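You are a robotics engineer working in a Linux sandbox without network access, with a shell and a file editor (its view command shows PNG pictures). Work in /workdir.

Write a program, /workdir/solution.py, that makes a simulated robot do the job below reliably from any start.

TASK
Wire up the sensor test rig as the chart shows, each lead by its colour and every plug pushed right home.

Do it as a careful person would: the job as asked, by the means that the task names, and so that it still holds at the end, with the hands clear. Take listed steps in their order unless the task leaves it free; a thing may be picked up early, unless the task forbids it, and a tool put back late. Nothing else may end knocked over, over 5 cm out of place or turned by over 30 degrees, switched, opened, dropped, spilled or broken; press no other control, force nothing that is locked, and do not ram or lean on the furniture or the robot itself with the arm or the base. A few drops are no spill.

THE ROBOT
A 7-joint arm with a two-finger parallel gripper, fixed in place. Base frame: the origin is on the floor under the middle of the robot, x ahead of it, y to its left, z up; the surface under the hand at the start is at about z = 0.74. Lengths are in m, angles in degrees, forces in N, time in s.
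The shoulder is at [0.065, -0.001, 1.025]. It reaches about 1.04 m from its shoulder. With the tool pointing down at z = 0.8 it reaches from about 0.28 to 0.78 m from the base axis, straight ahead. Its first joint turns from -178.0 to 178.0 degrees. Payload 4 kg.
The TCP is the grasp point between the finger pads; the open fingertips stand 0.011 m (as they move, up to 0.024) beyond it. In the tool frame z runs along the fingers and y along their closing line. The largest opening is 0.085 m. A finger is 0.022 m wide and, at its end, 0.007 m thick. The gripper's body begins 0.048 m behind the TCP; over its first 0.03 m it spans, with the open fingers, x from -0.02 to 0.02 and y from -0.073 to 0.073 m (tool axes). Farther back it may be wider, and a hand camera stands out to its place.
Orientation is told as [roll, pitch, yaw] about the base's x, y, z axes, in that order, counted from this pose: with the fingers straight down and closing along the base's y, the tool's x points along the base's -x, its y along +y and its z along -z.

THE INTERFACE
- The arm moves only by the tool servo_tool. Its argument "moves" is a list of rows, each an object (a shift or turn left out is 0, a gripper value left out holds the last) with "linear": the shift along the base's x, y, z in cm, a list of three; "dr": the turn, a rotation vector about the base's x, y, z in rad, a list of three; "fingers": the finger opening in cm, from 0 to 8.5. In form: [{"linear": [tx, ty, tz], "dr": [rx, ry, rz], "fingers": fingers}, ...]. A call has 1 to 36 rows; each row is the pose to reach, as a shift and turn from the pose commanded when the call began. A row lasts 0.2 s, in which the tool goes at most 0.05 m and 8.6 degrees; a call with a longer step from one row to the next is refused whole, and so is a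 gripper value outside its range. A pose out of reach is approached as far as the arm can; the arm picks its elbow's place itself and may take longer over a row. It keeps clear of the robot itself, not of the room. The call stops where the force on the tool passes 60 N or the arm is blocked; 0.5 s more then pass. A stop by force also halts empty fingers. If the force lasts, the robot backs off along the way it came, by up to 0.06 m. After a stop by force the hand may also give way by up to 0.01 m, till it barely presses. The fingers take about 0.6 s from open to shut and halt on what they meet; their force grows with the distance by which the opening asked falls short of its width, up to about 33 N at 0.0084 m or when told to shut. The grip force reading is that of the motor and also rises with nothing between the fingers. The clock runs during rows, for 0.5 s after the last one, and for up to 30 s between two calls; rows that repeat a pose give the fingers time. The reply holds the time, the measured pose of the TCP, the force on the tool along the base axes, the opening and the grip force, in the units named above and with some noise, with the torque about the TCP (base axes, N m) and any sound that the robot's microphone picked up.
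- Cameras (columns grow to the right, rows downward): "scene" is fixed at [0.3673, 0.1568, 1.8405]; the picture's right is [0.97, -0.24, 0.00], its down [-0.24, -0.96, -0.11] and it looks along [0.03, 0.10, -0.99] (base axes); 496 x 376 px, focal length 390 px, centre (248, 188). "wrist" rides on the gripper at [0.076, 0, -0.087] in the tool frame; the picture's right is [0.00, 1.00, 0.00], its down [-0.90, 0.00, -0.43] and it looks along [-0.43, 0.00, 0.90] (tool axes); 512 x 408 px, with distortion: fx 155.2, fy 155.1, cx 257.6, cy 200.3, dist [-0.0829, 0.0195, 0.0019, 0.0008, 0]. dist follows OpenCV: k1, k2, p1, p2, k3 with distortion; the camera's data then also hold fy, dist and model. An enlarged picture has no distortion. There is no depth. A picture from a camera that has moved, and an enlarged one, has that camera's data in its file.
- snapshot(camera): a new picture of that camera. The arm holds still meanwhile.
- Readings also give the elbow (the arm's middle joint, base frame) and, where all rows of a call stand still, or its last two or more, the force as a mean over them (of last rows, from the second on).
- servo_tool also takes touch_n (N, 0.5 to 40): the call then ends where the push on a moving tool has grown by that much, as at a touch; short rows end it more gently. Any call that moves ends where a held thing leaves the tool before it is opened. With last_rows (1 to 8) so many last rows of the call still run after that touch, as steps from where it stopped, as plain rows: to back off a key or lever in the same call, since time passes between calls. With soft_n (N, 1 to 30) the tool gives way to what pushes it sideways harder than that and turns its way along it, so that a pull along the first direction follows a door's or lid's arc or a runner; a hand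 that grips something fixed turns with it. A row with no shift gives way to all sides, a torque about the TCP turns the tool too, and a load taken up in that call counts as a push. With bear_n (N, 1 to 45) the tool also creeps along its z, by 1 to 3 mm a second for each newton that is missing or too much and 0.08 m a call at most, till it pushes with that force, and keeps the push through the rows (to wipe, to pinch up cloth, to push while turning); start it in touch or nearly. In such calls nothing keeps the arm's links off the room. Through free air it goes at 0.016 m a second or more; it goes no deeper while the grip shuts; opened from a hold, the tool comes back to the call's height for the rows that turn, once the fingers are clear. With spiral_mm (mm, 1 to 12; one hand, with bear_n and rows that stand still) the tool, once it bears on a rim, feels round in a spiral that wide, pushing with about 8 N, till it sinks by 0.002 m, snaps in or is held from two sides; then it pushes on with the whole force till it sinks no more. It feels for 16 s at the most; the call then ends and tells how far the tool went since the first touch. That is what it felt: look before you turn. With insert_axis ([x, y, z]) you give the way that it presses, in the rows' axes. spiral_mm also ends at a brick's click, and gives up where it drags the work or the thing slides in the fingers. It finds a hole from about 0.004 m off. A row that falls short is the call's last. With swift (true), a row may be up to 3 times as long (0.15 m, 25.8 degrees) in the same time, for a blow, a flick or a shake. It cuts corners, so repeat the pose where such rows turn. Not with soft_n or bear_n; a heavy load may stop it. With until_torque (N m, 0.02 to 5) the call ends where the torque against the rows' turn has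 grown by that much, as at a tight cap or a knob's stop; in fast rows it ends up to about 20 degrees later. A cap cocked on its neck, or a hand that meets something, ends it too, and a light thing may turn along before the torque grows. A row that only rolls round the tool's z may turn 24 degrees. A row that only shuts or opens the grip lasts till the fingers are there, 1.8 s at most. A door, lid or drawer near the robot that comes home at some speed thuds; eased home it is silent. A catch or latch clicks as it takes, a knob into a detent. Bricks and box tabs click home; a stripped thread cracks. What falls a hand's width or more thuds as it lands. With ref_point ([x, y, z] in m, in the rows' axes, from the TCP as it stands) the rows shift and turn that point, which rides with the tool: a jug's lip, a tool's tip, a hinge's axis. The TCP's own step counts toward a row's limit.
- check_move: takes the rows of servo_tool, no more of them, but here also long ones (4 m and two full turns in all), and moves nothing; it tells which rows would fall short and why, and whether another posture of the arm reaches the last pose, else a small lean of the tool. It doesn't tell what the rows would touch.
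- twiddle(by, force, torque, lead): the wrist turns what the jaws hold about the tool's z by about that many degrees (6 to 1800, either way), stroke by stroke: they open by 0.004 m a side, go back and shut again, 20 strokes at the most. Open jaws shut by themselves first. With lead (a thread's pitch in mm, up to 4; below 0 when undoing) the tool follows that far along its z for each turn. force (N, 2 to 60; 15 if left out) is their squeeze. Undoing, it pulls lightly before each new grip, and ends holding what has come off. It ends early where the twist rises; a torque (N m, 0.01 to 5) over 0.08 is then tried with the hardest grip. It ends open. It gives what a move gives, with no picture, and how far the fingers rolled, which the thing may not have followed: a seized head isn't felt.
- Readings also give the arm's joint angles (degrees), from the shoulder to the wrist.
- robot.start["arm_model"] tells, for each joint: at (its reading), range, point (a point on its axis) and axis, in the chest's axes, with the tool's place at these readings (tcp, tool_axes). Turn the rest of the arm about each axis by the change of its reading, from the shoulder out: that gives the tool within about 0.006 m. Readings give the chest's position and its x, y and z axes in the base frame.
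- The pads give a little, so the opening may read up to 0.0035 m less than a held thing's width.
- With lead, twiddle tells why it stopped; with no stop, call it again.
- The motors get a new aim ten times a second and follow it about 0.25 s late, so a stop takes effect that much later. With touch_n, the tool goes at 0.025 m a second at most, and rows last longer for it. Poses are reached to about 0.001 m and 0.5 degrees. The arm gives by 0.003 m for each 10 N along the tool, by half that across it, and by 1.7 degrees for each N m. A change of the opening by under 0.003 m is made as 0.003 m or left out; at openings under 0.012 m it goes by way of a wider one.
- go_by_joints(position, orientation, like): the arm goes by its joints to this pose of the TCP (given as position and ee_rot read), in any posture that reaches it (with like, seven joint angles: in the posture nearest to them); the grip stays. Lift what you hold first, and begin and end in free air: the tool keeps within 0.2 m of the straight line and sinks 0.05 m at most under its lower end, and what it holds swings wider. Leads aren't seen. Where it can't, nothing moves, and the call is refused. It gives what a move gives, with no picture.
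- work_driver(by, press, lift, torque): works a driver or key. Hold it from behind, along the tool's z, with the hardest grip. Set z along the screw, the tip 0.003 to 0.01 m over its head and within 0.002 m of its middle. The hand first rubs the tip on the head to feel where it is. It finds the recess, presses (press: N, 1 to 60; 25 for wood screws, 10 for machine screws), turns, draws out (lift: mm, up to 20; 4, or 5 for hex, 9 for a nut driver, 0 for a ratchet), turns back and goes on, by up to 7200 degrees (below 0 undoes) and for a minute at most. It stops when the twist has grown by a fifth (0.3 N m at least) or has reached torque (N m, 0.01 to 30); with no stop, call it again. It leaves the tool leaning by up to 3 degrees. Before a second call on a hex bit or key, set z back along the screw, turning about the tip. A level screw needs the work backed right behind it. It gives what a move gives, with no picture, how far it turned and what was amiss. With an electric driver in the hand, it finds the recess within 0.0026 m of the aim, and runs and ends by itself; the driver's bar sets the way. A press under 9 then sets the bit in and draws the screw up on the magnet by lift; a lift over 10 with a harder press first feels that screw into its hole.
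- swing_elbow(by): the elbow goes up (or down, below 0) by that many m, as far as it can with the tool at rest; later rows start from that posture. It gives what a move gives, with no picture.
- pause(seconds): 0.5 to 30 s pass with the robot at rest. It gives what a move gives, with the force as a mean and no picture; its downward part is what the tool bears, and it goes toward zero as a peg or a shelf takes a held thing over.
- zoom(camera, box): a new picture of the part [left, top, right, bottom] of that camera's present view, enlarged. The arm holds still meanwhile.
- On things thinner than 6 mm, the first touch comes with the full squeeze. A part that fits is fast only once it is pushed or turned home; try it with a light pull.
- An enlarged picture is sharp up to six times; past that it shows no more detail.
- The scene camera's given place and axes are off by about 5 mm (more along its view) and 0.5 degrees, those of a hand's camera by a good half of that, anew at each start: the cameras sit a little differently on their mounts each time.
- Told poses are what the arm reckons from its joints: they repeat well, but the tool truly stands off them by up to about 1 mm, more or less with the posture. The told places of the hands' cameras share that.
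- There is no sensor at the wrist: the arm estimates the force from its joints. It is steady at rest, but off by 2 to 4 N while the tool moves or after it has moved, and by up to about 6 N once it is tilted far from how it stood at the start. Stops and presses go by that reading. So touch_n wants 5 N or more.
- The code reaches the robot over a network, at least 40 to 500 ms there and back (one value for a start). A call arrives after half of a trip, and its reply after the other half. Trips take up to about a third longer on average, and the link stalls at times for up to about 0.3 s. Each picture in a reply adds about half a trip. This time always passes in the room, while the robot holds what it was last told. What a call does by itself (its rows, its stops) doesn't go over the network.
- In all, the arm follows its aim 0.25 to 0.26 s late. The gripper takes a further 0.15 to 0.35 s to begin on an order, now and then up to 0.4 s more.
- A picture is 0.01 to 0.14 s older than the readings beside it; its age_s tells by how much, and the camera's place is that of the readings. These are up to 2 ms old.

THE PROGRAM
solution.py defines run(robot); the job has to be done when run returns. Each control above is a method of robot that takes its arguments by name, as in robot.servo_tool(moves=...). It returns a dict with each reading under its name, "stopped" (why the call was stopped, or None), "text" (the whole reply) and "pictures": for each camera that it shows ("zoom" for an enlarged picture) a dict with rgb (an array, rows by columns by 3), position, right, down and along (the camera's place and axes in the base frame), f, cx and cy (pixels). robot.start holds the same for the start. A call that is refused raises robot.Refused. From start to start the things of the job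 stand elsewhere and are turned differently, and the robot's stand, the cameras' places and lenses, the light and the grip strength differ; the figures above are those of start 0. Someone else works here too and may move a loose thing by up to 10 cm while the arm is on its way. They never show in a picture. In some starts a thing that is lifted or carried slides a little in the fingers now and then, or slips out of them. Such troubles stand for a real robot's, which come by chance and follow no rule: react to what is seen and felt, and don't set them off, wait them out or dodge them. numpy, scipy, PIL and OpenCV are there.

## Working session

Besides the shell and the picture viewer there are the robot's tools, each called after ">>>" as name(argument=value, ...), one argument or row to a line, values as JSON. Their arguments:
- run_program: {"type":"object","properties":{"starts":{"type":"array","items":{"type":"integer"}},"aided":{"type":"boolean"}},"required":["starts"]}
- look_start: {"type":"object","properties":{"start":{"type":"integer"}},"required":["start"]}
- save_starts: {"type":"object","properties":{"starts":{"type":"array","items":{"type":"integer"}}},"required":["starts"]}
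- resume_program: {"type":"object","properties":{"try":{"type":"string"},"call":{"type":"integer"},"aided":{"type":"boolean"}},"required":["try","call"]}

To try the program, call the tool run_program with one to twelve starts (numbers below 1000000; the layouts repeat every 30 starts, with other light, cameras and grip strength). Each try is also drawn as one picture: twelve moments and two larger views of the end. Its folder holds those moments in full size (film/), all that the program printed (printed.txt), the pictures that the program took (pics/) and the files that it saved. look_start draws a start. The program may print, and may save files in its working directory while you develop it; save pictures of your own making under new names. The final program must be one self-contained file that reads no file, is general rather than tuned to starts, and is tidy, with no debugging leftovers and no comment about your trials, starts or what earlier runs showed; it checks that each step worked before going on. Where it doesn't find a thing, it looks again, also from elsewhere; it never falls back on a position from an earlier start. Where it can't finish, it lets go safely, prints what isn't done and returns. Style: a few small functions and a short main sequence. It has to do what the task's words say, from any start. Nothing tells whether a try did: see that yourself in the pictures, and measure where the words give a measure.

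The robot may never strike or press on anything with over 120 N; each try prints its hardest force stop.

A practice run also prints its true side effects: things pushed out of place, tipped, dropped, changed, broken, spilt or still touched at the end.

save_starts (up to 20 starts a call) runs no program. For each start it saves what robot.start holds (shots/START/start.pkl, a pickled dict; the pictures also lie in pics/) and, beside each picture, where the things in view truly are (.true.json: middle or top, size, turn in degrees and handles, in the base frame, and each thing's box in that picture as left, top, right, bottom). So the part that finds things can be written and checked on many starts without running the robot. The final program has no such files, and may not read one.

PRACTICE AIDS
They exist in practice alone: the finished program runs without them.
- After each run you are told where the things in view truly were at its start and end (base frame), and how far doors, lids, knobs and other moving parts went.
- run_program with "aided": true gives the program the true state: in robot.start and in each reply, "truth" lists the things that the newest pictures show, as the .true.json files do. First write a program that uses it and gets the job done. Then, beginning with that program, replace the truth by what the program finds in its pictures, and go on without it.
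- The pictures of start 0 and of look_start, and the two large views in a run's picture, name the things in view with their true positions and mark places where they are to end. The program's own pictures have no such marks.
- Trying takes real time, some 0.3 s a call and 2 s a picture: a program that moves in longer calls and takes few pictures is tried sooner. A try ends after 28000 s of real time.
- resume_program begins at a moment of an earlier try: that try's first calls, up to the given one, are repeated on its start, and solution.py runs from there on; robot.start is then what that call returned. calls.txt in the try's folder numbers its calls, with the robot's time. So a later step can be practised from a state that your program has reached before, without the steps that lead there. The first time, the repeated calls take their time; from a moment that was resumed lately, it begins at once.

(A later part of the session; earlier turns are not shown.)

```bash
cd /workdir && cat src/c_see.py src/d_hand.py
```

```text
# ---------------------------------------------------------------- finding plugs

Plug = namedtuple("Plug", "colour pose fit")


def likeness(view, colour):
    """How much each pixel has a lead's colour; for white, which has none, how light it is."""
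    if colour == "white":
        return 2 * log_light((view.rgb * view.grey.mean() / view.grey).min(-1))
    red, blue, _ = tints(cv2.GaussianBlur(view.rgb, (0, 0), 0.7), view.grey)
    tint = (red + 1j * blue) / complex(*TINTS[colour])
    return (ramp(abs(tint), 0.25, 0.7) * ramp(abs(np.angle(tint)), 0.4, 0.2)).astype(np.float32)


def lead_maps(view, points, cell):
    """For each colour, where its lead shows on a plane of points that lie a cell apart."""
    maps = {colour: view.sample(points, likeness(view, colour)) for colour in CHART}
    brightest = view.sample(points, log_light((view.rgb * view.grey.mean() / view.grey).max(-1)))
    ground = cv2.medianBlur((40 * brightest).astype(np.uint8), int(0.045 / cell) | 1) / np.float32(40)
    maps["white"] = ramp(maps["white"] / 2 - ground, 0.1, 0.26) * (points[..., 0] > EDGE_X)
    return maps


def plug_shape(kind):
    """Points on and round a plug and its cord, with weights that add up to 1 where one lies."""
    half, side = kind.length / 2, kind.width / 2
    parts = [(1.0, np.linspace(1.5e-3 - half, half - 1.5e-3, 8), np.linspace(1e-3 - side, side - 1e-3, 5)),
             (0.4, -half - np.linspace(0.002, 0.022, 6), [-0.0007, 0.0007]),
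             (-0.5, np.linspace(-half, half, 5), [-side - 0.005, -side - 0.003, side + 0.003, side + 0.005]),
             (-0.3, -half - np.linspace(0.004, 0.012, 3), [-0.007, -0.0055, 0.0055, 0.007]),
             (-0.15, half + np.linspace(0.003, 0.009, 3), [-0.004, 0, 0.004]),
             (-0.3, half + kind.nose + np.linspace(0.004, 0.012, 3), [-0.001, 0.001])]
    points = [grid(xs, ys, 0).reshape(-1, 3) for _, xs, ys in parts]
    weights = [np.full(len(block), part[0] / len(block) / 1.4) for part, block in zip(parts, points)]
    return np.vstack(points), np.concatenate(weights)


class Bench:
    """A plan of the leads on the bench, put together from views from above."""
    CELL = 0.001
    XS, YS = np.arange(-0.36, 0.12, CELL), np.arange(-0.66, 0.66, CELL)

    def __init__(self, views):
        points = grid(self.XS, self.YS, 0.005)
        x, y = points[..., 0], points[..., 1]
        off_board = (x < -0.005) | (y < BOARD_Y[0] - 0.01) | (y > BOARD_Y[1] + 0.01)
        nearest = np.full(x.shape, np.inf)
        self.maps = {colour: np.zeros(x.shape, np.float32) for colour in CHART}
        for view in views:
            far = np.linalg.norm(points - view.camera.p, axis=-1)
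            better = off_board & (far < nearest) & view.shows(points)
            nearest[better] = far[better]
            for colour, image in lead_maps(view, points, self.CELL).items():
                self.maps[colour][better] = image[better]
        self.others = {colour: np.max([self.maps[c] for c in CHART if c != colour], axis=0) for colour in CHART}

    def sample(self, image, points):
        cells = (np.asarray(points)[..., 1::-1] - (self.YS[0], self.XS[0])) / self.CELL
        flat = cv2.remap(image, cells.reshape(len(cells), -1, 2).astype(np.float32), None, cv2.INTER_LINEAR)
        return flat.reshape(cells.shape[:-1])

    def plugs(self, colour, seated):
        """The places, best first, where a plug's shape shows in this colour, but for those in sockets."""
        kind, image = KIND[colour], self.maps[colour]
        i, j = np.nonzero(cv2.blur(image, (7, 7)) > 0.7)
        middles = np.column_stack([self.XS[i], self.YS[j], 0 * i + kind.height / 2])[::1 + len(i) // 5000]
        for name in seated.intersection(CHART[colour]):
            middles = middles[(middles[:, 0] < -0.035) | (abs(middles[:, 1] - SOCKET_Y[name]) > 0.035)]
        if not len(middles):
            return []
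        shape, weights = plug_shape(kind)
        yaws, found = np.arange(-180, 180, 5), []
        fits = np.array([self.sample(image, middles[:, None] + shape @ turn(yaw).T) @ weights for yaw in yaws])
        while fits.max() > 0.4 and len(found) < 2:
            k, n = np.unravel_index(fits.argmax(), fits.shape)
            middle = Pose(middles[n], turn(yaws[k]))
            found.append(Plug(colour, middle * Pose(AHEAD * kind.length / 2), fits[k, n]))
            fits[:, (abs(middle.local(middles)) < (0.03, 0.011, 1)).all(1)] = 0
        return found

    def cord(self, plug):
        """Poses along a plug's cord up to its middle, each facing the way to the plug."""
        poses = [plug.pose * Pose((-KIND[plug.colour].length - 0.004, 0, 0))]
        bends, strip = np.linspace(-24, 24, 17), grid(-np.linspace(0.003, 0.018, 6), [-0.0015, 0, 0.0015], 0)
        image = np.maximum(self.maps[plug.colour], 0.3 * self.others[plug.colour])
        while len(poses) < 36:
            ways = [poses[-1] * Pose(R=turn(bend)) for bend in bends]
            seen = self.sample(image, [way.at(strip) for way in ways]).mean((1, 2)) - 0.002 * abs(bends)
            poses.append(ways[seen.argmax()] * Pose((-0.006, 0, 0)))
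            if seen.max() < 0.15:
                break
        return poses

    def lying_on(self, plugs):
        """The colours that show where the cord of these plugs should: leads that lie across it."""
        points = np.array([pose.at(grid(np.arange(0, 0.006, 0.001), 0, 0)) for plug in plugs for pose in self.cord(plug)])
        hidden = (self.sample(self.maps[plugs[0].colour], points) < 0.4) & (points[..., 0] > EDGE_X)
        return {colour for colour, image in self.maps.items() if np.sum(hidden & (self.sample(image, points) > 0.6)) >= 2}

    def clutter(self, colour, pose, half_width=0.018):
        """The area (cm2) of other leads on and beside a plug that lies at this pose."""
        patch = grid(np.arange(-0.028, 0, 0.002), np.arange(-half_width, half_width + 1e-4, 0.002), 0)
        return 0.04 * self.sample(self.others[colour], pose.at(patch)).sum()


def survey(arm, stations):
    views = [look_from(arm, hand_pose((-0.065, y, 0.215), pitch=-4), grid([-0.32, 0.07], [y - 0.18, y + 0.18], 0))
             for y in sorted(stations, reverse=bool(arm.pose.p[1] > 0))]
    keep('survey', pics=[vd(v) for v in views])
    return Bench(views)


def outline(kind, eye, held):
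    """Points on a plug's outline as an eye sees it, and their outward normals, in the plug's frame."""
    half = np.array([kind.length, kind.width, kind.height]) / 2 - kind.rounding
    points, normals = [], []
    for axis in range(1 if held else 0, 3):  # the pads hide a held plug's long edges
        along = np.eye(3)[axis]
        for signs in ((1, 1), (1, -1), (-1, 1), (-1, -1)):
            corner = np.insert(signs, axis, 0)
            for part in np.linspace(-1, 1, (9, 9, 3)[axis]):
                point = (corner + part * along) * half - (kind.length / 2, 0, 0)
                normal = unit(np.cross(along, eye - point))
                normal *= np.sign(normal @ corner)
                behind_boot = axis == 1 and corner[0] < 0 and abs(point[1]) < 0.0042
                if (normal * corner > -0.01).all() and not behind_boot:
                    points.append(point + kind.rounding * normal)
                    normals.append(normal)
    for back, radius in ((0.0055, 0.003), (0.007, 0.0029), (0.0085, 0.0027)):
        point = -(kind.length + back) * AHEAD
        for sign in (1, -1):
            normals.append(sign * unit(np.cross(AHEAD, eye - point)))
            points.append(point + radius * normals[-1])
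    return np.array(points), np.array(normals)


def fit_plug(view, colour, guess, reach, held=False, weight=1):
    """Fit a plug's outline to a picture, within a reach from the guess in x, y, z, yaw and pitch."""
    kind, image = KIND[colour], weight * likeness(view, colour)
    pivot = -AHEAD * kind.length / 2
    points, normals = outline(kind, guess.local(view.camera.p), held)
    ends = abs(normals[:, 1]) < 0.5
    weights = np.where(ends, 0.5 / ends.sum(), 0.5 / (~ends).sum())
    doubt = np.array([0.002, 0.002, 0.0015, 3, 4]) if held else np.inf
    best = np.zeros(5)
    for gap, scale in ((0.0009, 1.0), (0.0003, 0.25)):
        pairs = np.vstack([points - gap * normals, points + gap * normals]) - pivot
        smooth = cv2.GaussianBlur(image, (0, 0), 0.4 * gap * view.picture["f"] / np.linalg.norm(guess.p - view.camera.p))

        def score(changes):
            changes = changes + best
            R = Rotation.from_euler("ZY", changes[:, 3:] * (1, -1), degrees=True).as_matrix()
            values = view.sample(guess.at(pairs @ R.transpose(0, 2, 1) + (pivot + changes[:, :3])[:, None]), smooth)
            steps = np.tanh(1.5 * (values[:, :len(points)] - values[:, len(points):]))
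            return steps @ weights - 0.02 * np.log1p(((changes / doubt) ** 2).sum(1))

        change, fit = maximise(score, scale * np.array(reach))
        best = best + change
    return Plug(colour, guess * Pose(pivot + best[:3], turn(*best[3:])) * Pose(-pivot), fit)


def plug_in_socket(arm, name):
    """Look at a socket. Returns how far its plug stands out, or None if it has none."""
    colour, view = COLOUR_AT[name], front_view(arm, [name])
    light = cv2.GaussianBlur(view.rgb.max(-1), (0, 0), 0.7).astype(np.float32)
    coloured = light[likeness(view, colour) > 0.8]
    not_glow = ramp(light / np.percentile(coloured, 75), 0.15, 0.55) if colour != "white" and coloured.size else 1
    guess = socket_pose(name) + -0.003 * AHEAD
    plug = fit_plug(view, colour, guess, (0.006, 0.002, 0, 4, 0), weight=np.float32(not_glow))
    note('  seat', name, round(plug.fit, 2), 1000 * socket_pose(name).local(plug.pose.p))
    keep('seated', pic=vd(view), socket=name)
    return -plug.pose.p[0] if plug.fit > 0.5 else None


# ---------------------------------------------------------------- handling plugs

def grip_on(kind, pitch, high=False):
    """The tool's pose in a plug's frame. A high grip keeps the fingertips above cords beside the plug."""
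    tips = (0.0048 if high else 0.0008) + PAD * abs(np.sin(np.radians(pitch)))
    return hand_pose((-0.014, 0, tips - kind.height / 2), pitch=pitch) * Pose((0, 0, -TIP))


def hand_is_clear(hand, seated):
    """Whether the nearly shut hand keeps off the rig and the plugs in it."""
    slices = ((PAD, 0.02, TIP), (PAD, 0.022, 0), (0.015, 0.042, -0.018), (0.02, 0.07, -0.048), (0.04, 0.045, -0.08))
    points = [grid([-x, x], np.linspace(-y, y, 9), z).reshape(-1, 3) for x, y, z in slices]
    x, y, z = hand.at(np.vstack(points + [grid(0.11, [-0.03, 0, 0.03], -0.07)])).T
    clear = z > np.select([x > 0.04, x > 0.002, x > -0.004, x > -0.01], [0.13, 0.105, 0.072, 0.015], -1)
    for name in seated:
        clear &= (z > 0.052) | (x < -0.042) | (abs(y - SOCKET_Y[name]) > 0.012)
    return clear.all()


def come_down(arm, goal):
    """Lower the hand to a pose, feeling its way at the end. Returns how far above it the hand stopped."""
    if not arm.move(goal + 0.025 * UP, goal + 0.01 * UP, step=0.005, touch_n=8):
        arm.move(goal, step=0.002, touch_n=8)
    note('  down', arm.state['stopped'], 1000 * (arm.pose.p - goal.p), arm.force)
    return arm.pose.p[2] - goal.p[2]


def let_go(arm):
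    arm.grip(max(arm.width, 0.012) + 0.008)
    arm.move(arm.pose + (-0.005, 0, 0.035), step=0.02)


def pick_up(arm, plug, grip, goal):
    """Look closely at a plug and grip it. Returns its pose in the tool's frame."""
    kind = KIND[plug.colour]
    way = [plug.pose.toward(goal, part) * grip for part in (0, 0.5, 1)]
    travel(arm, plug.pose * grip + 0.04 * UP, then=way, fingers=kind.width + SLACK)
    view = arm.look(plug.pose.at(grid([-0.05, 0.02], [-0.03, 0.03], 0)))
    plug = fit_plug(view, plug.colour, plug.pose, (0.007, 0.006, 0, 14, 0))
    keep('hover', pic=vd(view), pose=pp(plug.pose), fit=plug.fit, colour=plug.colour)
    note('  hover', round(plug.fit, 2), np.array(arm.state['joint angles']))
    if plug.fit < 0.5:
        raise Trouble(f"the {plug.colour} plug is no longer where it was")
    if come_down(arm, plug.pose * grip) > 0.0015:
        raise Trouble(f"something is in the way of the fingers at the {plug.colour} plug")
    held = (grip + UP * (arm.pose.p[2] - (plug.pose * grip).p[2])).inverse()
    arm.grip(0)
    note('  grip', arm.width, arm.force)
    if abs(arm.width - kind.width) > 0.0012:
        raise Trouble(f"the fingers did not close on the {plug.colour} plug's sides")
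    return held


def carry(arm, held, goal):
    """Take a held plug over the other leads to a pose, and stop if its cord catches."""
    start = arm.pose * held
    over = [Pose((min(pose.p[0], -0.075), pose.p[1], 0.06), pose.R) for pose in (start, goal)]
    stop = arm.move(*[pose * held.inverse() for pose in (start + 0.012 * UP, *over, goal)], step=0.025, touch_n=10)
    note('  carried', stop, arm.width, arm.force, 1000 * ((arm.pose * held).p - goal.p), np.array(arm.state['joint angles']))
    if arm.width < 0.005:
        raise Trouble("the plug slipped out of the fingers")
    if np.linalg.norm((arm.pose * held).p - goal.p) > 0.005:
        raise Trouble("the plug could not be carried all the way")


def lay_down(arm, held, spot):
    carry(arm, held, spot + 0.025 * UP)
    come_down(arm, spot * held.inverse() + 0.0005 * UP)
    let_go(arm)


def push_home(arm, held):
    """Push a plug that is before or in its socket till it snaps, feeling for the hole if it meets the rim."""
    def depth():
        return (arm.pose * held).p[0]

    def snapped():
        note('  push', arm.state['stopped'], arm.state.get('heard'), round(1000 * depth(), 1), arm.force)
        return "snap" in str(arm.state.get("heard"))

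    for force in (22, 30, 36):
        arm.move(arm.pose + AHEAD * (0.018 - depth()), step=0.001, touch_n=force)
        if snapped() or force > 22 and depth() > -0.001:
            return
        if depth() < -0.005:
            arm.rows([{}] * 3, bear_n=26, spiral_mm=3, insert_axis=list(arm.frame.R[:, 0]))
            if snapped():
                return
    if depth() < -0.005:
        arm.move(arm.pose + -0.02 * AHEAD, step=0.004)
        raise Trouble("the plug did not go into its socket")


def plug_in(arm, held, name):
    """Bring a held plug before its socket, check the two against each other, and push it home."""
    colour, socket = COLOUR_AT[name], socket_pose(name)
    kind = KIND[colour]
    carry(arm, held, socket + -(kind.nose + 0.012) * AHEAD)
    view = arm.look((arm.pose * held).at(grid([-0.04, 0.03], [-0.015, 0.015], 0)))
    guess = arm.hand_in(view) * held
    reach = (0, 0, 0.005, 0, 0) if colour == "white" else (0.006, 0, 0.005, 0, 15)  # white's rear end hardly shows
    plug = fit_plug(view, colour, guess, reach, held=True)
    slip = guess.inverse() * plug.pose
    hole = find_socket(view, socket, kind, 0.003)
    note('  inhand', round(plug.fit, 2), 1000 * slip.p, round(slip.pitch, 1), 'hole', None if hole is None else 1000 * socket.local(hole))
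    keep('inhand', pic=vd(view), guess=pp(guess), seen=pp(plug.pose), colour=colour, socket=name, state=st(arm))
    if np.linalg.norm(slip.p) > 0.004 or abs(slip.pitch) > 8:
        raise Trouble("the plug has slid in the fingers")
    arm.move(Pose((socket.p if hole is None else hole) - (kind.nose + 0.002) * AHEAD) * held.inverse(), step=0.005)
    push_home(arm, held)
    let_go(arm)


def make_sure(arm, name):
    """Whether a socket has its plug right home. One that stands out is pushed once or twice more."""
    kind, socket = KIND[COLOUR_AT[name]], socket_pose(name)
    gap = plug_in_socket(arm, name)
    for _ in range(2):
        if gap is None or gap < HOME:
            break
        grip = grip_on(kind, next((pitch for pitch in (15, 5) if arm.reaches(socket * grip_on(kind, pitch))), 25))
        hand = (socket + -gap * AHEAD) * grip
        travel(arm, hand + 0.035 * UP, then=[hand], fingers=kind.width + SLACK)
        come_down(arm, hand)
        arm.grip(0)
        push_home(arm, grip.inverse())
        let_go(arm)
        gap = plug_in_socket(arm, name)
    return gap is not None and gap < HOME


# ---------------------------------------------------------------- handling cords

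def cord_grips(bench, plug, seated):
    """Hand poses that pinch a plug's cord where it lies free, by their number along it."""
    grips = {}
    for number, place in enumerate(bench.cord(plug)):
        hand = hand_pose((*place.p[:2], TIP - 0.0003), place.yaw)
        shows = bench.sample(bench.maps[plug.colour], [place.p])[0] > 0.5 and place.p[0] > EDGE_X
        if shows and bench.clutter(plug.colour, place * Pose(0.014 * AHEAD), 0.014) < 0.1 and hand_is_clear(hand, seated):
            grips[number] = hand
    return grips


def haul(arm, way):
    """Pinch a cord at the first pose and let it go at the last; if it catches, bring it back."""
    note(' haul', 1000 * way[0].p[:2], round(way[0].yaw), '->', 1000 * way[-1].p[:2], 't', arm.state['time_s'])
    travel(arm, way[0] + 0.04 * UP, then=way, fingers=0.016)
    come_down(arm, way[0])
    arm.grip(0)
    note('  cord', arm.width)
    if not 0.002 < arm.width < 0.005:
        raise Trouble("the fingers did not close on the cord")
    stop = arm.move(*way[1:], step=0.015, touch_n=9)
    note('  hauled', stop, arm.width, arm.force, 1000 * arm.pose.p)
    if np.linalg.norm(arm.pose.p - way[-1].p) > 0.02:
        if arm.width < 0.002:
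            raise Trouble("the cord slipped out of the fingers")
        arm.move(way[0] + 0.005 * UP, step=0.015, touch_n=9)
        raise Trouble("the cord caught on something")
    let_go(arm)


def swing_up(hand, toward):
    """Poses that raise the middle of a lead till it hangs free, over plugs that lie this far from it."""
    arc = [hand + toward * (1 - np.cos(angle)) + 0.19 * np.sin(angle) * UP for angle in np.radians([0, 25, 55, 90])]
    return arc + [arc[-1] + 0.07 * UP]


def way_across(arm, bench, ends, seated, y):
    """The hand's way to lift a lead by its middle and lay it down at y with its plugs toward the rig, or None."""
    plugs = np.mean([end.place for end in ends], axis=0)
    options = [(abs(number - 32), hand, end.side) for end in ends if end.plug
               for number, hand in cord_grips(bench, end.plug, seated).items() if number > 27]
    for _, grip, side in sorted(options, key=lambda option: option[0])[::2]:
        for forward, x, flip in product((0.85, 0.4), (-0.265, -0.235), (0, 180)):
            start, end = hand_pose(grip.p, grip.yaw + flip), hand_pose((x, y, TIP + 0.004), 90 * side + flip)
            way = swing_up(start, forward * (plugs - grip.p) * (1, 1, 0)) + swing_up(end, 0.19 * AHEAD)[::-1]
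            if arm.reaches(way[0], way[-1], way[4], way[5], way[4].toward(way[5], 0.5)):
                return way
    return None


def tug(arm, bench, plug, seated):
    """Draw a plug that can't be gripped out onto the open bench, by its cord."""
    x, y, _ = plug.pose.p
    shift = np.array([-0.07 if x > -0.15 else 0.06, np.clip(-0.2 * y, -0.05, 0.05), 0.003])
    for number, hand in cord_grips(bench, plug, seated).items():
        if number > 3 and arm.reaches(hand, hand + shift):
            note(' tug', plug.colour, 1000 * plug.pose.p[:2], number)
            return haul(arm, [hand, hand + 0.015 * UP, hand + shift + 0.015 * UP, hand + shift])
    raise Trouble(f"the {plug.colour} lead can't be reached")
```

```bash
cd /workdir && cat src/e_plan.py src/hooks.py; cat build.sh
```

```text
# ---------------------------------------------------------------- what to do next

End = namedtuple("End", "side socket plug place")
Move = namedtuple("Move", "cost plug goal socket")


def under_loop(place, colour):
    """Whether a plug at this place would come to lie under that lead's loop."""
    left, right = (SOCKET_Y[name] for name in CHART[colour])
    return place[0] > 0.41 * (left - right) - 0.255 and right - 0.028 < place[1] < left + 0.028


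def middle_of(colour):
    return np.mean([SOCKET_Y[name] for name in CHART[colour]])


def laid_at(y):
    """Where the plugs come to lie if a lead is laid down at y."""
    return [np.array([-0.07, y + offset, 0]) for offset in (0.035, -0.035)]


def tangles(places, above):
    """The best order for plugging leads, and how badly they would then be hooked round each other."""
    clash = {(first, later): (later in above[first]) + 2 * any(under_loop(place, first) for place in places[later])
             for first, later in permutations(places, 2)}
    return min((sum(clash[pair] for pair in combinations(order, 2)), sum(clash[order[0], later] for later in order[1:]), order)
               for order in permutations(places))


def choose_lead(bench, loose, slots, efforts):
    """The lead to take next, and the y at which to lay it aside, or None if it is to be plugged in."""
    places = {colour: [plug.pose.p for plug in plugs] for colour, plugs in loose.items()}
    above = {colour: bench.lying_on(plugs) & set(loose) for colour, plugs in loose.items()}
    cords = {colour: np.array(places[colour] + [pose.p for plug in plugs for pose in bench.cord(plug)])
             for colour, plugs in loose.items()}
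    cost, blocked, order = tangles(places, above)
    note('above', {k: v for k, v in above.items() if v}, cost, blocked, order)
    options = [(np.inf, order[0], None)]
    for colour, y in product(efforts if blocked else (), slots):
        gaps = {other: abs(cords[other][:, 1] - y).min() for other in loose if other != colour}
        after = {other: above[other] - {colour} | ({colour} if gap < 0.065 else set()) for other, gap in gaps.items()}
        left = tangles({**places, colour: laid_at(y)}, {**after, colour: set()})[0]
        if left < cost:
            crowd = sum(ramp(gap, 0.085, 0.03) for gap in gaps.values())
            effort = efforts[colour] + 10 * len(above[colour]) + 1.3 * crowd ** 2 + 0.3 * abs(y - middle_of(colour))
            options.append((left + effort, colour, y))
    return min(options, key=lambda option: option[0])[1:]


def ends_of(bench, plugs, seated):
    """A lead's left and right end, matched to its sockets so that its legs don't cross."""
    names = CHART[plugs[0].colour]
    ends = [(plug, plug.pose.p) for plug in plugs] + [(None, bench.cord(plugs[0])[-1].p)]
    if seated.intersection(names):
        ends = [(None, socket_pose(name).p) if name in seated else ends[0] for name in names]
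    else:
        leftward = sum(plug.pose.R[:, 1] for plug in plugs) + (0, 0.5, 0)
        ends = sorted(ends[:2], key=lambda end: -end[1] @ leftward)
    return [End(side, name, *end) for side, name, end in zip((1, -1), names, ends)]


def possible_moves(bench, ends, seated, aside):
    """Moves of a lead's plugs, best first: into a socket if the cord allows it, else to a clear spot on the way."""
    moves = []
    for end, partner in permutations(ends):
        if end.plug is None:
            continue
        colour, socket = end.plug.colour, socket_pose(end.socket)
        aim = socket.p if aside is None else np.array([0, aside, 0])
        awkward = min(1, bench.clutter(colour, end.plug.pose))

        def strain(goal):
            apart = goal - partner.place
            return 100 * max(0, 0.045 - end.side * apart[1], np.linalg.norm(apart[:2]) - 0.285)

        if aside is None and (partner.socket in seated or not strain(socket.p)):
            moves.append(Move(awkward - 10 + np.linalg.norm(socket.p - partner.place), end.plug, socket, end.socket))
        for spot in grid(np.arange(-0.17, -0.04, 0.025), np.arange(-0.44, 0.5, 0.01), KIND[colour].height / 2).reshape(-1, 3):
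            if strain(spot) < 3 and np.linalg.norm(spot - end.place) > 0.015:
                gain = abs(end.place - aim)[:2].sum() - abs(spot - aim)[:2].sum()
                crowd = 3 * bench.clutter(colour, Pose(spot), 0.024)
                moves.append(Move(awkward + strain(spot) + crowd - 8 * gain, end.plug, Pose(spot), None))
    return sorted(moves, key=lambda move: move.cost)


def choose_grip(arm, move, seated, high=False):
    """A grip with which the arm can make this move, or None."""
    for pitch in (0, 5, -5) if high else (15, 5, 25) if move.socket else (15, 5, -5, 25, -15, -25):
        grip = grip_on(KIND[move.plug.colour], pitch, high)
        way = [move.plug.pose.toward(move.goal, part) * grip for part in (0, 1, 0.5)]
        if hand_is_clear(way[0], seated) and (move.socket or hand_is_clear(way[1], seated)) and arm.reaches(*way):
            return grip
    return None


def make_move(arm, move, grip, spare):
    """Take a plug to its goal; if that goes wrong, lay it on a spare spot or back where it was."""
    note(' move', move.plug.colour, 1000 * move.plug.pose.p[:2], round(move.plug.pose.yaw), '->', move.socket or 1000 * move.goal.p[:2], 'cost', round(float(move.cost), 1), 'pitch', round(-grip.pitch), 't', arm.state['time_s'])
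    held = pick_up(arm, move.plug, grip, move.goal)
    origin = arm.pose * held
    try:
        if move.socket:
            plug_in(arm, held, move.socket)
        else:
            lay_down(arm, held, move.goal)
    except Trouble:
        if arm.width > 0.005:
            at_socket = np.linalg.norm((arm.pose * held).p - move.goal.p) < 0.04
            reachable = (spot for spot in spare if at_socket and arm.joints.strain(arm.frame * spot * grip, arm.side) <= 45)
            lay_down(arm, held, next(reachable, origin))
        raise


def move_a_plug(arm, bench, moves, seated, misses):
    """Make the best move that the arm can make; after misses try a high grip, and then the cord."""
    plug = moves[0].plug
    moves = [move for move in moves if move.plug is plug][:30]
    covered = bench.clutter(plug.colour, plug.pose, 0.003) > 0.15
    high = bench.clutter(plug.colour, plug.pose) > 0.15 or misses % 4 == 2
    for move in () if covered or misses % 4 == 3 else moves:
        grip = None if high and move.socket else choose_grip(arm, move, seated, high)
        if grip is not None:
            make_move(arm, move, grip, [other.goal for other in moves if not other.socket and hand_is_clear(other.goal * grip, seated)])
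            inspect(arm, seated, [move.socket] if move.socket else [])
            return
    tug(arm, bench, plug, seated)


def lies_badly(arm, bench, ends, seated):
    """Whether a loose lead is far from its sockets, under a plugged one, or has a plug that is hard to grip."""
    if not all(end.plug for end in ends):
        return True
    colour = ends[0].plug.colour
    return (min(abs(end.place[1] - SOCKET_Y[end.socket]) for end in ends) > 0.2
            or any(under_loop(end.place, other) for end in ends for other in bench.lying_on([end.plug]))
            or any(bench.clutter(colour, end.plug.pose, 0.003) > 0.15 for end in ends)
            or any(choose_grip(arm, Move(0, end.plug, end.plug.pose, None), seated) is None for end in ends))


def slot_before_sockets(bench, colour, slots):
    def cost(y):
        return 10 * max(0.07, abs(y - middle_of(colour))) + sum(bench.clutter(colour, Pose(p), 0.024) for p in laid_at(y))

    return min(slots, key=cost)


# ---------------------------------------------------------------- the job

def inspect(arm, seated, names):
    """Look at these sockets, and note which have their plugs right home."""
    for name in names:
        if make_sure(arm, name):
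            seated.add(name)
        else:
            seated.discard(name)


def find_loose(arm, seated):
    """A plan of the bench and the loose plugs on it; if they don't add up, look again from elsewhere."""
    for stations in ((-0.34, -0.1, 0.14, 0.38), (-0.45, -0.22, 0.02, 0.26, 0.47)):
        bench, loose, doubtful = survey(arm, stations), {}, []
        for colour, names in CHART.items():
            found, wanted = bench.plugs(colour, seated), len(set(names) - seated)
            loose[colour] = found[:wanted]
            if sum(plug.fit > 0.62 for plug in found) < wanted or sum(plug.fit > 0.72 for plug in found) > wanted:
                doubtful += names
        note('loose', doubtful, ' '.join(f"{c[0]}{p.fit:.2f}({1000 * p.pose.p[0]:.0f},{1000 * p.pose.p[1]:.0f},{p.pose.yaw:.0f})" for c in loose for p in loose[c]))
        if not doubtful or len(stations) > 4:
            return bench, {colour: plugs for colour, plugs in loose.items() if plugs}
        inspect(arm, seated, doubtful)


def wire_up(arm, seated):
    """Move leads and plugs until all are home, or until that has been tried long enough."""
    slots = [y for y in SLOTS if arm.reaches(hand_pose((-0.075, y, 0.285)))]
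    lifts, misses, turns = Counter(), Counter(), Counter()
    while True:
        bench, loose = find_loose(arm, seated)
        loose = {colour: plugs for colour, plugs in loose.items() if turns[colour] < 18}
        if not loose:
            return
        ends = {colour: ends_of(bench, plugs, seated) for colour, plugs in loose.items()}
        begun = [colour for colour in loose if seated.intersection(CHART[colour])]
        efforts = {colour: 0.3 * lifts[colour] + (way_across(arm, bench, ends[colour], seated, 0.35) is None)
                   for colour in loose if not begun and lifts[colour] < 4 and turns[colour] < 8}
        colour, aside = (begun[0], None) if begun else choose_lead(bench, loose, slots, efforts)
        y = aside
        if colour in efforts and aside is None and (misses[colour] % 4 == 2 or lies_badly(arm, bench, ends[colour], seated)):
            y = slot_before_sockets(bench, colour, slots)
        way = None if y is None else way_across(arm, bench, ends[colour], seated, y)
        note('LEAD', colour, aside is not None, y and round(y, 2))
        turns[colour] += 1
        try:
            if way:
                lifts[colour] += 1
                haul(arm, way)
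            else:
                move_a_plug(arm, bench, possible_moves(bench, ends[colour], seated, aside), seated, misses[colour])
            misses[colour] = 0
        except Trouble as trouble:
            note(' TROUBLE', trouble)
            misses[colour] += 1
            let_go(arm)


def run(robot):
    arm, seated = Arm(robot), set()
    try:
        find_rig(arm)
        wire_up(arm, seated)
        inspect(arm, seated, SOCKET_Y)
    except (Trouble, robot.Refused) as trouble:
        print("Stopped:", trouble)
    finally:
        dump()
    let_go(arm)
    missing = [name for name in SOCKET_Y if name not in seated]
    print("Not plugged in: " + ", ".join(missing) if missing else "All ten plugs are home.")


import pickle
LOG = []
def keep(name, **data):
    LOG.append((name, data))
def dump():
    pickle.dump(LOG, open('log.pkl', 'wb'))
def vd(view):
    return dict(view.picture)
def pp(pose):
    return (pose.p, pose.R)
def note(*a):
    with open('notes.txt', 'a') as f:
        print(*a, file=f)
def st(arm):
    return {k: v for k, v in arm.state.items() if k not in ('pictures', 'arm_model')}
np.set_printoptions(precision=2, suppress=True, linewidth=170)
cd /workdir; cat src/[a-z]_*.py src/hooks.py > solution.py; python -m pyflakes solution.py 2>/dev/null; python -c "compile(open('solution.py').read(),'s','exec')"
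```

>>> run_program(
  starts=[2,3,5,0,4,6],
  aided=true,
)

```text
start 2: the program ran to its end; ended at 1532 s after 494 calls; force stops 0; side effects: none; picture: runs/014_start2/film.png
truly, at the start (base frame, m): blue lead middle [0.383, 0.146, 0.743]; blue plug middle [0.487, 0.215, 0.745], turned -80.0 degrees; blue plug middle [0.503, 0.11, 0.744], turned -82.0 degrees; yellow lead middle [0.15, 0.35, 0.742]; yellow plug middle [0.239, 0.44, 0.746], turned -69.0 degrees; yellow plug middle [0.276, 0.343, 0.746], turned -69.0 degrees; green lead middle [0.448, 0.176, 0.745]; green plug middle [0.467, 0.299, 0.746], turned -35.0 degrees; green plug middle [0.558, 0.244, 0.746], turned -35.0 degrees; white lead middle [0.415, 0.256, 0.743]; white plug middle [0.476, 0.364, 0.744], turned -54.0 degrees; white plug middle [0.537, 0.28, 0.744], turned -54.0 degrees; red lead middle [0.684, -0.03, 0.743]; red plug middle [0.761, 0.068, 0.745], turned -63.0 degrees; red plug middle [0.808, -0.025, 0.745], turned -63.0 degrees
truly, at the end (base frame, m): blue lead middle [0.363, 0.37, 0.762]; blue plug middle [0.365, 0.513, 0.782], turned -45.0 degrees; blue plug middle [0.506, 0.372, 0.782], turned -45.0 degrees; yellow lead middle [0.407, 0.319, 0.762]; yellow plug middle [0.438, 0.445, 0.782], turned -45.0 degrees; yellow plug middle [0.537, 0.346, 0.782], turned -45.0 degrees; green lead middle [0.543, 0.185, 0.76]; green plug middle [0.565, 0.317, 0.782], turned -45.0 degrees; green plug middle [0.678, 0.204, 0.782], turned -45.0 degrees; white lead middle [0.587, 0.144, 0.764]; white plug middle [0.591, 0.287, 0.782], turned -45.0 degrees; white plug middle [0.731, 0.147, 0.783], turned -45.0 degrees; red lead middle [0.638, 0.105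, 0.761]; red plug middle [0.62, 0.259, 0.782], turned -45.0 degrees; red plug middle [0.793, 0.086, 0.782], turned -45.0 degrees; parcel tape roll middle [1.061, -0.17, 0.764], turned 135.0 degrees
All ten plugs are home.

start 3: the program ran to its end; ended at 1753 s after 552 calls; force stops 0; side effects: none; picture: runs/014_start3/film.png
truly, at the start (base frame, m): blue lead middle [0.312, -0.34, 0.743]; blue plug middle [0.431, -0.301, 0.744], turned -95.0 degrees; blue plug middle [0.418, -0.406, 0.744], turned -97.0 degrees; yellow lead middle [0.341, 0.109, 0.743]; yellow plug middle [0.457, 0.16, 0.746], turned -91.0 degrees; yellow plug middle [0.455, 0.056, 0.746], turned -91.0 degrees; green lead middle [0.362, -0.292, 0.744]; green plug middle [0.467, -0.248, 0.746], turned -81.0 degrees; green plug middle [0.483, -0.351, 0.746], turned -81.0 degrees; white lead middle [0.342, -0.016, 0.743]; white plug middle [0.464, 0.005, 0.744], turned -105.0 degrees; white plug middle [0.438, -0.095, 0.744], turned -105.0 degrees; red lead middle [0.335, -0.441, 0.745]; red plug middle [0.416, -0.329, 0.748], turned -55.0 degrees; red plug middle [0.452, -0.448, 0.745], turned -60.0 degrees
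truly, at the end (base frame, m): blue lead middle [0.418, 0.004, 0.762]; blue plug middle [0.521, 0.105, 0.782], turned -90.0 degrees; blue plug middle [0.521, -0.095, 0.782], turned -90.0 degrees; yellow lead middle [0.413, -0.062, 0.762]; yellow plug middle [0.524, 0.005, 0.782], turned -90.0 degrees; yellow plug middle [0.524, -0.135, 0.782], turned -90.0 degrees; green lead middle [0.417, -0.238, 0.761]; green plug middle [0.524, -0.175, 0.782], turned -90.0 degrees; green plug middle [0.523, -0.335, 0.782], turned -91.0 degrees; white lead middle [0.418, -0.315, 0.761]; white plug middle [0.521, -0.215, 0.782], turned -90.0 degrees; white plug middle [0.521, -0.413, 0.782], turned -90.0 degrees; red lead middle [0.424, -0.376, 0.765]; red plug middle [0.521, -0.255, 0.782], turned -90.0 degrees; red plug middle [0.521, -0.5, 0.782], turned -90.0 degrees; parcel tape roll middle [0.53, -0.87, 0.764], turned 90.0 degrees
All ten plugs are home.

start 5: the program ran to its end; ended at 1706 s after 531 calls; force stops 0; side effects: none; picture: runs/014_start5/film.png
truly, at the start (base frame, m): blue lead middle [0.252, -0.232, 0.743]; blue plug middle [0.361, -0.171, 0.744], turned -86.0 degrees; blue plug middle [0.368, -0.275, 0.744], turned -85.0 degrees; yellow lead middle [0.297, 0.078, 0.744]; yellow plug middle [0.402, 0.149, 0.746], turned -79.0 degrees; yellow plug middle [0.42, 0.047, 0.746], turned -82.0 degrees; green lead middle [0.341, -0.286, 0.743]; green plug middle [0.445, -0.215, 0.746], turned -80.0 degrees; green plug middle [0.463, -0.318, 0.746], turned -80.0 degrees; white lead middle [0.358, 0.007, 0.743]; white plug middle [0.481, -0.009, 0.744], turned -122.0 degrees; white plug middle [0.426, -0.097, 0.744], turned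 -122.0 degrees; red lead middle [0.377, -0.56, 0.743]; red plug middle [0.481, -0.491, 0.745], turned -81.0 degrees; red plug middle [0.497, -0.594, 0.745], turned -81.0 degrees
truly, at the end (base frame, m): blue lead middle [0.418, 0.005, 0.762]; blue plug middle [0.521, 0.105, 0.782], turned -90.0 degrees; blue plug middle [0.521, -0.095, 0.782], turned -90.0 degrees; yellow lead middle [0.413, -0.062, 0.762]; yellow plug middle [0.524, 0.005, 0.782], turned -90.0 degrees; yellow plug middle [0.524, -0.135, 0.782], turned -90.0 degrees; green lead middle [0.415, -0.258, 0.76]; green plug middle [0.524, -0.175, 0.782], turned -90.0 degrees; green plug middle [0.524, -0.335, 0.782], turned -90.0 degrees; white lead middle [0.417, -0.313, 0.763]; white plug middle [0.521, -0.215, 0.782], turned -90.0 degrees; white plug middle [0.521, -0.413, 0.782], turned -90.0 degrees; red lead middle [0.425, -0.377, 0.762]; red plug middle [0.521, -0.255, 0.781], turned -90.0 degrees; red plug middle [0.521, -0.5, 0.782], turned -90.0 degrees; parcel tape roll middle [0.53, -0.87, 0.764], turned 90.0 degrees
All ten plugs are home.

start 0: the program ran to its end; ended at 1839 s after 589 calls; force stops 0; side effects: none; picture: runs/014_start0/film.png
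truly, at the start (base frame, m): blue lead middle [0.509, 0.111, 0.743]; blue plug middle [0.502, 0.235, 0.744], turned -21.0 degrees; blue plug middle [0.598, 0.197, 0.744], turned -21.0 degrees; yellow lead middle [0.141, 0.551, 0.743]; yellow plug middle [0.222, 0.648, 0.746], turned -64.0 degrees; yellow plug middle [0.267, 0.554, 0.746], turned -64.0 degrees; green lead middle [0.37, 0.298, 0.743]; green plug middle [0.434, 0.414, 0.746], turned -60.0 degrees; green plug middle [0.486, 0.324, 0.746], turned -60.0 degrees; white lead middle [0.207, 0.362, 0.743]; white plug middle [0.292, 0.452, 0.744], turned -68.0 degrees; white plug middle [0.331, 0.356, 0.744], turned -68.0 degrees; red lead middle [0.694, 0.014, 0.743]; red plug middle [0.691, 0.138, 0.745], turned -23.0 degrees; red plug middle [0.786, 0.098, 0.745], turned -23.0 degrees
truly, at the end (base frame, m): blue lead middle [0.286, 0.573, 0.786]; blue plug middle [0.297, 0.499, 0.748], turned 51.0 degrees; blue plug middle [0.336, 0.454, 0.759], turned -35.0 degrees; yellow lead middle [0.34, 0.386, 0.76]; yellow plug middle [0.367, 0.516, 0.782], turned -45.0 degrees; yellow plug middle [0.466, 0.417, 0.782], turned -45.0 degrees; green lead middle [0.484, 0.246, 0.761]; green plug middle [0.494, 0.388, 0.782], turned -45.0 degrees; green plug middle [0.607, 0.275, 0.782], turned -45.0 degrees; white lead middle [0.517, 0.215, 0.762]; white plug middle [0.521, 0.357, 0.782], turned -44.0 degrees; white plug middle [0.661, 0.218, 0.782], turned -45.0 degrees; red lead middle [0.567, 0.175, 0.764]; red plug middle [0.549, 0.33, 0.782], turned -45.0 degrees; red plug middle [0.722, 0.156, 0.782], turned -45.0 degrees; parcel tape roll middle [0.99, -0.099, 0.764], turned 135.0 degrees
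Not plugged in: CAMERA, USB 1

start 4: the program ran to its end; ended at 1536 s after 484 calls; force stops 0; side effects: none; picture: runs/014_start4/film.png
truly, at the start (base frame, m): blue lead middle [0.606, 0.066, 0.744]; blue plug middle [0.597, 0.189, 0.744], turned -20.0 degrees; blue plug middle [0.694, 0.153, 0.744], turned -20.0 degrees; yellow lead middle [0.321, 0.426, 0.743]; yellow plug middle [0.384, 0.523, 0.746], turned -48.0 degrees; yellow plug middle [0.453, 0.446, 0.746], turned -48.0 degrees; green lead middle [0.473, 0.192, 0.743]; green plug middle [0.514, 0.311, 0.746], turned -43.0 degrees; green plug middle [0.59, 0.24, 0.746], turned -43.0 degrees; white lead middle [0.317, 0.317, 0.743]; white plug middle [0.412, 0.398, 0.744], turned -74.0 degrees; white plug middle [0.44, 0.298, 0.744], turned -74.0 degrees; red lead middle [0.606, -0.035, 0.742]; red plug middle [0.607, 0.09, 0.745], turned -25.0 degrees; red plug middle [0.701, 0.045, 0.745], turned -26.0 degrees
truly, at the end (base frame, m): blue lead middle [0.397, 0.405, 0.765]; blue plug middle [0.4, 0.549, 0.782], turned -45.0 degrees; blue plug middle [0.542, 0.407, 0.783], turned -45.0 degrees; yellow lead middle [0.435, 0.364, 0.761]; yellow plug middle [0.473, 0.48, 0.782], turned -45.0 degrees; yellow plug middle [0.572, 0.381, 0.782], turned -45.0 degrees; green lead middle [0.582, 0.218, 0.76]; green plug middle [0.6, 0.353, 0.782], turned -45.0 degrees; green plug middle [0.714, 0.24, 0.782], turned -45.0 degrees; white lead middle [0.622, 0.179, 0.763]; white plug middle [0.627, 0.322, 0.782], turned -45.0 degrees; white plug middle [0.767, 0.182, 0.782], turned -45.0 degrees; red lead middle [0.673, 0.141, 0.761]; red plug middle [0.655, 0.294, 0.782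], turned -45.0 degrees; red plug middle [0.828, 0.121, 0.782], turned -45.0 degrees; parcel tape roll middle [1.096, -0.134, 0.764], turned 135.0 degrees
All ten plugs are home.

start 6: the program ran to its end; ended at 1932 s after 535 calls; force stops 0; side effects: none; picture: runs/014_start6/film.png
truly, at the start (base frame, m): blue lead middle [0.4, 0.214, 0.743]; blue plug middle [0.463, 0.321, 0.744], turned -55.0 degrees; blue plug middle [0.523, 0.235, 0.744], turned -55.0 degrees; yellow lead middle [0.274, 0.384, 0.744]; yellow plug middle [0.29, 0.504, 0.746], turned -40.0 degrees; yellow plug middle [0.384, 0.454, 0.746], turned -30.0 degrees; green lead middle [0.469, 0.172, 0.744]; green plug middle [0.512, 0.291, 0.746], turned -44.0 degrees; green plug middle [0.587, 0.218, 0.746], turned -44.0 degrees; white lead middle [0.279, 0.365, 0.743]; white plug middle [0.336, 0.475, 0.744], turned -46.0 degrees; white plug middle [0.4, 0.393, 0.744], turned -50.0 degrees; red lead middle [0.632, -0.002, 0.743]; red plug middle [0.657, 0.12, 0.745], turned -36.0 degrees; red plug middle [0.741, 0.058, 0.745], turned -36.0 degrees
truly, at the end (base frame, m): blue lead middle [0.293, 0.44, 0.76]; blue plug middle [0.294, 0.584, 0.782], turned -45.0 degrees; blue plug middle [0.436, 0.442, 0.781], turned -45.0 degrees; yellow lead middle [0.336, 0.39, 0.761]; yellow plug middle [0.367, 0.516, 0.782], turned -45.0 degrees; yellow plug middle [0.466, 0.416, 0.782], turned -45.0 degrees; green lead middle [0.475, 0.253, 0.761]; green plug middle [0.494, 0.388, 0.782], turned -45.0 degrees; green plug middle [0.607, 0.275, 0.782], turned -45.0 degrees; white lead middle [0.518, 0.215, 0.762]; white plug middle [0.52, 0.358, 0.783], turned -45.0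 degrees; white plug middle [0.66, 0.218, 0.782], turned -45.0 degrees; red lead middle [0.568, 0.175, 0.761]; red plug middle [0.549, 0.33, 0.782], turned -45.0 degrees; red plug middle [0.722, 0.156, 0.782], turned -45.0 degrees; red log book middle [1.022, 0.293, 0.749], turned -53.0 degrees
All ten plugs are home.
```

```bash
cd /workdir && grep -E "LEAD|move|haul|TROUBLE|tug|STOP|loose|short" runs/014_start0/notes.txt | cut -c1-220
```

```text
loose [] b0.93(-59,-202,25) b0.80(-102,-107,25) y0.91(-44,275,-20) y0.91(-8,373,-20) g0.94(-51,-41,-15) g0.93(-24,58,-15) w0.94(-95,182,-25) w0.91(-134,84,-25) r0.96(5,-407,20) r0.93(-35,-311,20)
LEAD blue True -0.32
 haul [-261.3  -234.41] 109 -> [-265. -320.] t 98.0
  hauled None 0.0015 [-0.07 -2.19  0.7 ] [-265.62 -319.71   27.14]
loose [] b0.90(-97,-273,-20) b0.83(-93,-360,20) y0.91(-44,275,-20) y0.90(-8,373,-20) g0.94(-51,-41,-15) g0.92(-23,58,-15) w0.94(-94,184,-20) w0.91(-133,84,-25) r0.97(5,-407,20) r0.93(-34,-310,20)
LEAD green False None
 move green [-50.54 -41.34] -15 -> RADIO cost -9.8 pitch 15 t 198.9
loose [] b0.89(-98,-273,-20) b0.83(-93,-360,20) y0.92(-44,275,-20) y0.90(-8,373,-20) g0.92(-24,61,10) w0.95(-95,182,-25) w0.91(-134,84,-25) r0.95(5,-407,20) r0.93(-35,-311,20)
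LEAD green False None
 move green [-24.3   61.24] 10 -> LAN 2 cost -9.8 pitch 15 t 280.7
loose [] b0.89(-97,-273,-20) b0.83(-93,-360,20) y0.91(-43,274,-20) y0.91(-8,373,-20) w0.96(-94,182,-25) w0.92(-134,85,-25) r0.96(5,-407,20) r0.93(-34,-310,20)
LEAD white False -0.1
 haul [-286.67  223.82] 44 -> [-265. -100.] t 342.9
  hauled None 0.0035 [ 1.06 -1.06  1.8 ] [-265.39  -99.51   27.84]
loose [] b0.90(-97,-273,-20) b0.82(-94,-360,20) y0.91(-44,275,-20) y0.90(-8,373,-20) w0.98(-87,-70,-10) w0.96(-59,-111,10) r0.96(4,-407,20) r0.93(-34,-310,20)
LEAD white False None
 move white [-87.21 -70.43] -10 -> USB 2 cost -9.9 pitch 15 t 426.9
loose [] b0.88(-97,-273,-20) b0.83(-94,-360,20) y0.91(-43,274,-20) y0.90(-8,373,-20) w0.95(-59,-108,15) r0.96(4,-407,20) r0.93(-34,-310,20)
LEAD white False None
 move white [ -59.48 -108.38] 15 -> RECEIVER cost -9.8 pitch 15 t 509.5
loose [] b0.90(-97,-273,-20) b0.82(-93,-360,20) y0.91(-43,274,-20) y0.90(-8,373,-20) r0.97(5,-407,20) r0.93(-34,-310,20)
LEAD yellow False 0.08
 haul [-211.41  393.98] 61 -> [-265.   80.] t 589.6
  hauled None 0.0004 [-0.64  0.49  0.  ] [-265.14   80.09   27.34]
loose [] b0.89(-97,-273,-20) b0.83(-94,-360,20) y0.85(-93,34,20) y0.82(-92,118,-20) r0.96(5,-407,20) r0.93(-34,-310,20)
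LEAD yellow False None
 move yellow [-92.88  34.41] 20 -> LAN 1 cost -9.9 pitch 15 t 707.4
loose [] b0.89(-97,-273,-20) b0.82(-93,-360,20) y0.82(-91,118,-20) r0.96(5,-407,20) r0.93(-35,-311,20)
LEAD yellow False None
 move yellow [-90.88 117.59] -20 -> SCANNER cost -9.9 pitch 15 t 784.8
loose [] b0.90(-97,-273,-20) b0.83(-93,-360,20) r0.96(5,-407,20) r0.93(-33,-310,20)
LEAD blue False 0.18
 haul [-278.01 -317.79] 88 -> [-265.  180.] t 862.8
  STOP stopped in row 27: the held thing left the tool; the commanded pose is now the measured one [-0.07  0.18  0.24] 909.9
  hauled stopped in row 27: the held thing left the tool; the commanded pose is now the measured one 0.0 [-0.21 -1.34  0.3 ] [-74.59 180.75 239.94]
 TROUBLE the cord slipped out of the fingers
loose [] b0.88(-78,146,-125) b0.69(-72,208,-100) r0.97(5,-407,20) r0.93(-35,-311,20)
LEAD blue False None
 move blue [-72.43 208.21] -100 -> [-45. 100.] cost -1.1 pitch -5 t 956.1
 TROUBLE the blue plug is no longer where it was
loose [] b0.87(-81,148,-130) b0.69(-71,209,-100) r0.96(5,-407,20) r0.93(-34,-310,20)
LEAD blue False 0.1
 TROUBLE the blue lead can't be reached
loose [] b0.88(-81,148,-130) b0.69(-71,209,-100) r0.97(4,-407,20) r0.93(-34,-310,20)
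LEAD blue False 0.1
 TROUBLE the blue lead can't be reached
loose [] b0.88(-81,148,-130) b0.70(-72,208,-100) r0.97(5,-407,20) r0.93(-34,-310,20)
LEAD blue False None
 move blue [-72.43 208.21] -100 -> [-45. 100.] cost -1.1 pitch -5 t 1073.9
 TROUBLE the blue plug is no longer where it was
loose [] b0.87(-81,148,-130) b0.69(-71,208,-100) r0.96(5,-407,20) r0.93(-34,-310,20)
LEAD blue False 0.1
 TROUBLE the blue lead can't be reached
loose [] b0.89(-81,148,-130) b0.69(-71,208,-100) r0.96(5,-407,20) r0.93(-34,-310,20)
LEAD blue False 0.1
 TROUBLE the blue lead can't be reached
loose [] b0.88(-83,149,-135) b0.69(-71,208,-100) r0.96(4,-407,20) r0.93(-34,-310,20)
LEAD blue False None
 TROUBLE the blue lead can't be reached
loose [] b0.87(-83,149,-135) b0.70(-71,208,-100) r0.97(5,-407,20) r0.93(-34,-310,20)
LEAD blue False None
 TROUBLE the blue lead can't be reached
loose [] b0.89(-83,150,-135) b0.69(-72,208,-100) r0.96(5,-407,20) r0.93(-34,-310,20)
LEAD blue False None
 move blue [-72.43 208.21] -100 -> [-45. 100.] cost -1.1 pitch -5 t 1254.7
 TROUBLE the blue plug is no longer where it was
loose [] b0.87(-81,148,-130) b0.69(-71,208,-100) r0.96(4,-407,20) r0.94(-34,-310,20)
LEAD blue False None
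 TROUBLE the blue lead can't be reached
loose [] b0.87(-83,150,-135) b0.69(-71,209,-100) r0.96(5,-407,20) r0.93(-35,-311,20)
LEAD blue False None
 TROUBLE the blue lead can't be reached
loose [] b0.88(-81,148,-130) b0.69(-71,209,-100) r0.97(5,-407,20) r0.93(-34,-310,20)
LEAD blue False None
 TROUBLE the blue lead can't be reached
loose [] b0.86(-83,150,-135) b0.69(-71,208,-100) r0.96(5,-407,20) r0.93(-35,-311,20)
LEAD blue False None
 TROUBLE the blue lead can't be reached
loose [] b0.88(-80,149,-130) b0.70(-71,208,-100) r0.97(5,-407,20) r0.93(-34,-310,20)
LEAD blue False None
 TROUBLE the blue lead can't be reached
loose [] b0.86(-83,149,-135) b0.69(-71,208,-100) r0.96(5,-407,20) r0.93(-34,-310,20)
LEAD blue False None
 TROUBLE the blue lead can't be reached
loose [] b0.86(-81,148,-130) b0.69(-71,208,-100) r0.96(5,-407,20) r0.94(-34,-310,20)
LEAD blue False None
 TROUBLE the blue lead can't be reached
loose [] b0.88(-80,149,-130) b0.69(-71,208,-100) r0.96(5,-407,20) r0.93(-34,-310,20)
LEAD red False -0.28
 haul [-200.03 -428.9 ] 104 -> [-265. -280.] t 1528.4
  hauled None 0.0015 [-2.26  0.85  0.7 ] [-264.57 -280.32   27.54]
loose [] b0.87(-80,149,-130) b0.69(-71,208,-100) r0.98(-83,-243,-15) r0.92(-83,-318,20)
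LEAD red False None
 move red [ -83.31 -318.38] 20 -> BATTERY cost -9.9 pitch 15 t 1626.5
loose [] b0.87(-80,149,-130) b0.69(-71,208,-100) r0.98(-82,-243,-15)
LEAD red False None
 move red [ -81.96 -243.49] -15 -> DC IN cost -9.8 pitch 15 t 1705.4
loose [] b0.87(-81,149,-130) b0.69(-71,209,-100)
```

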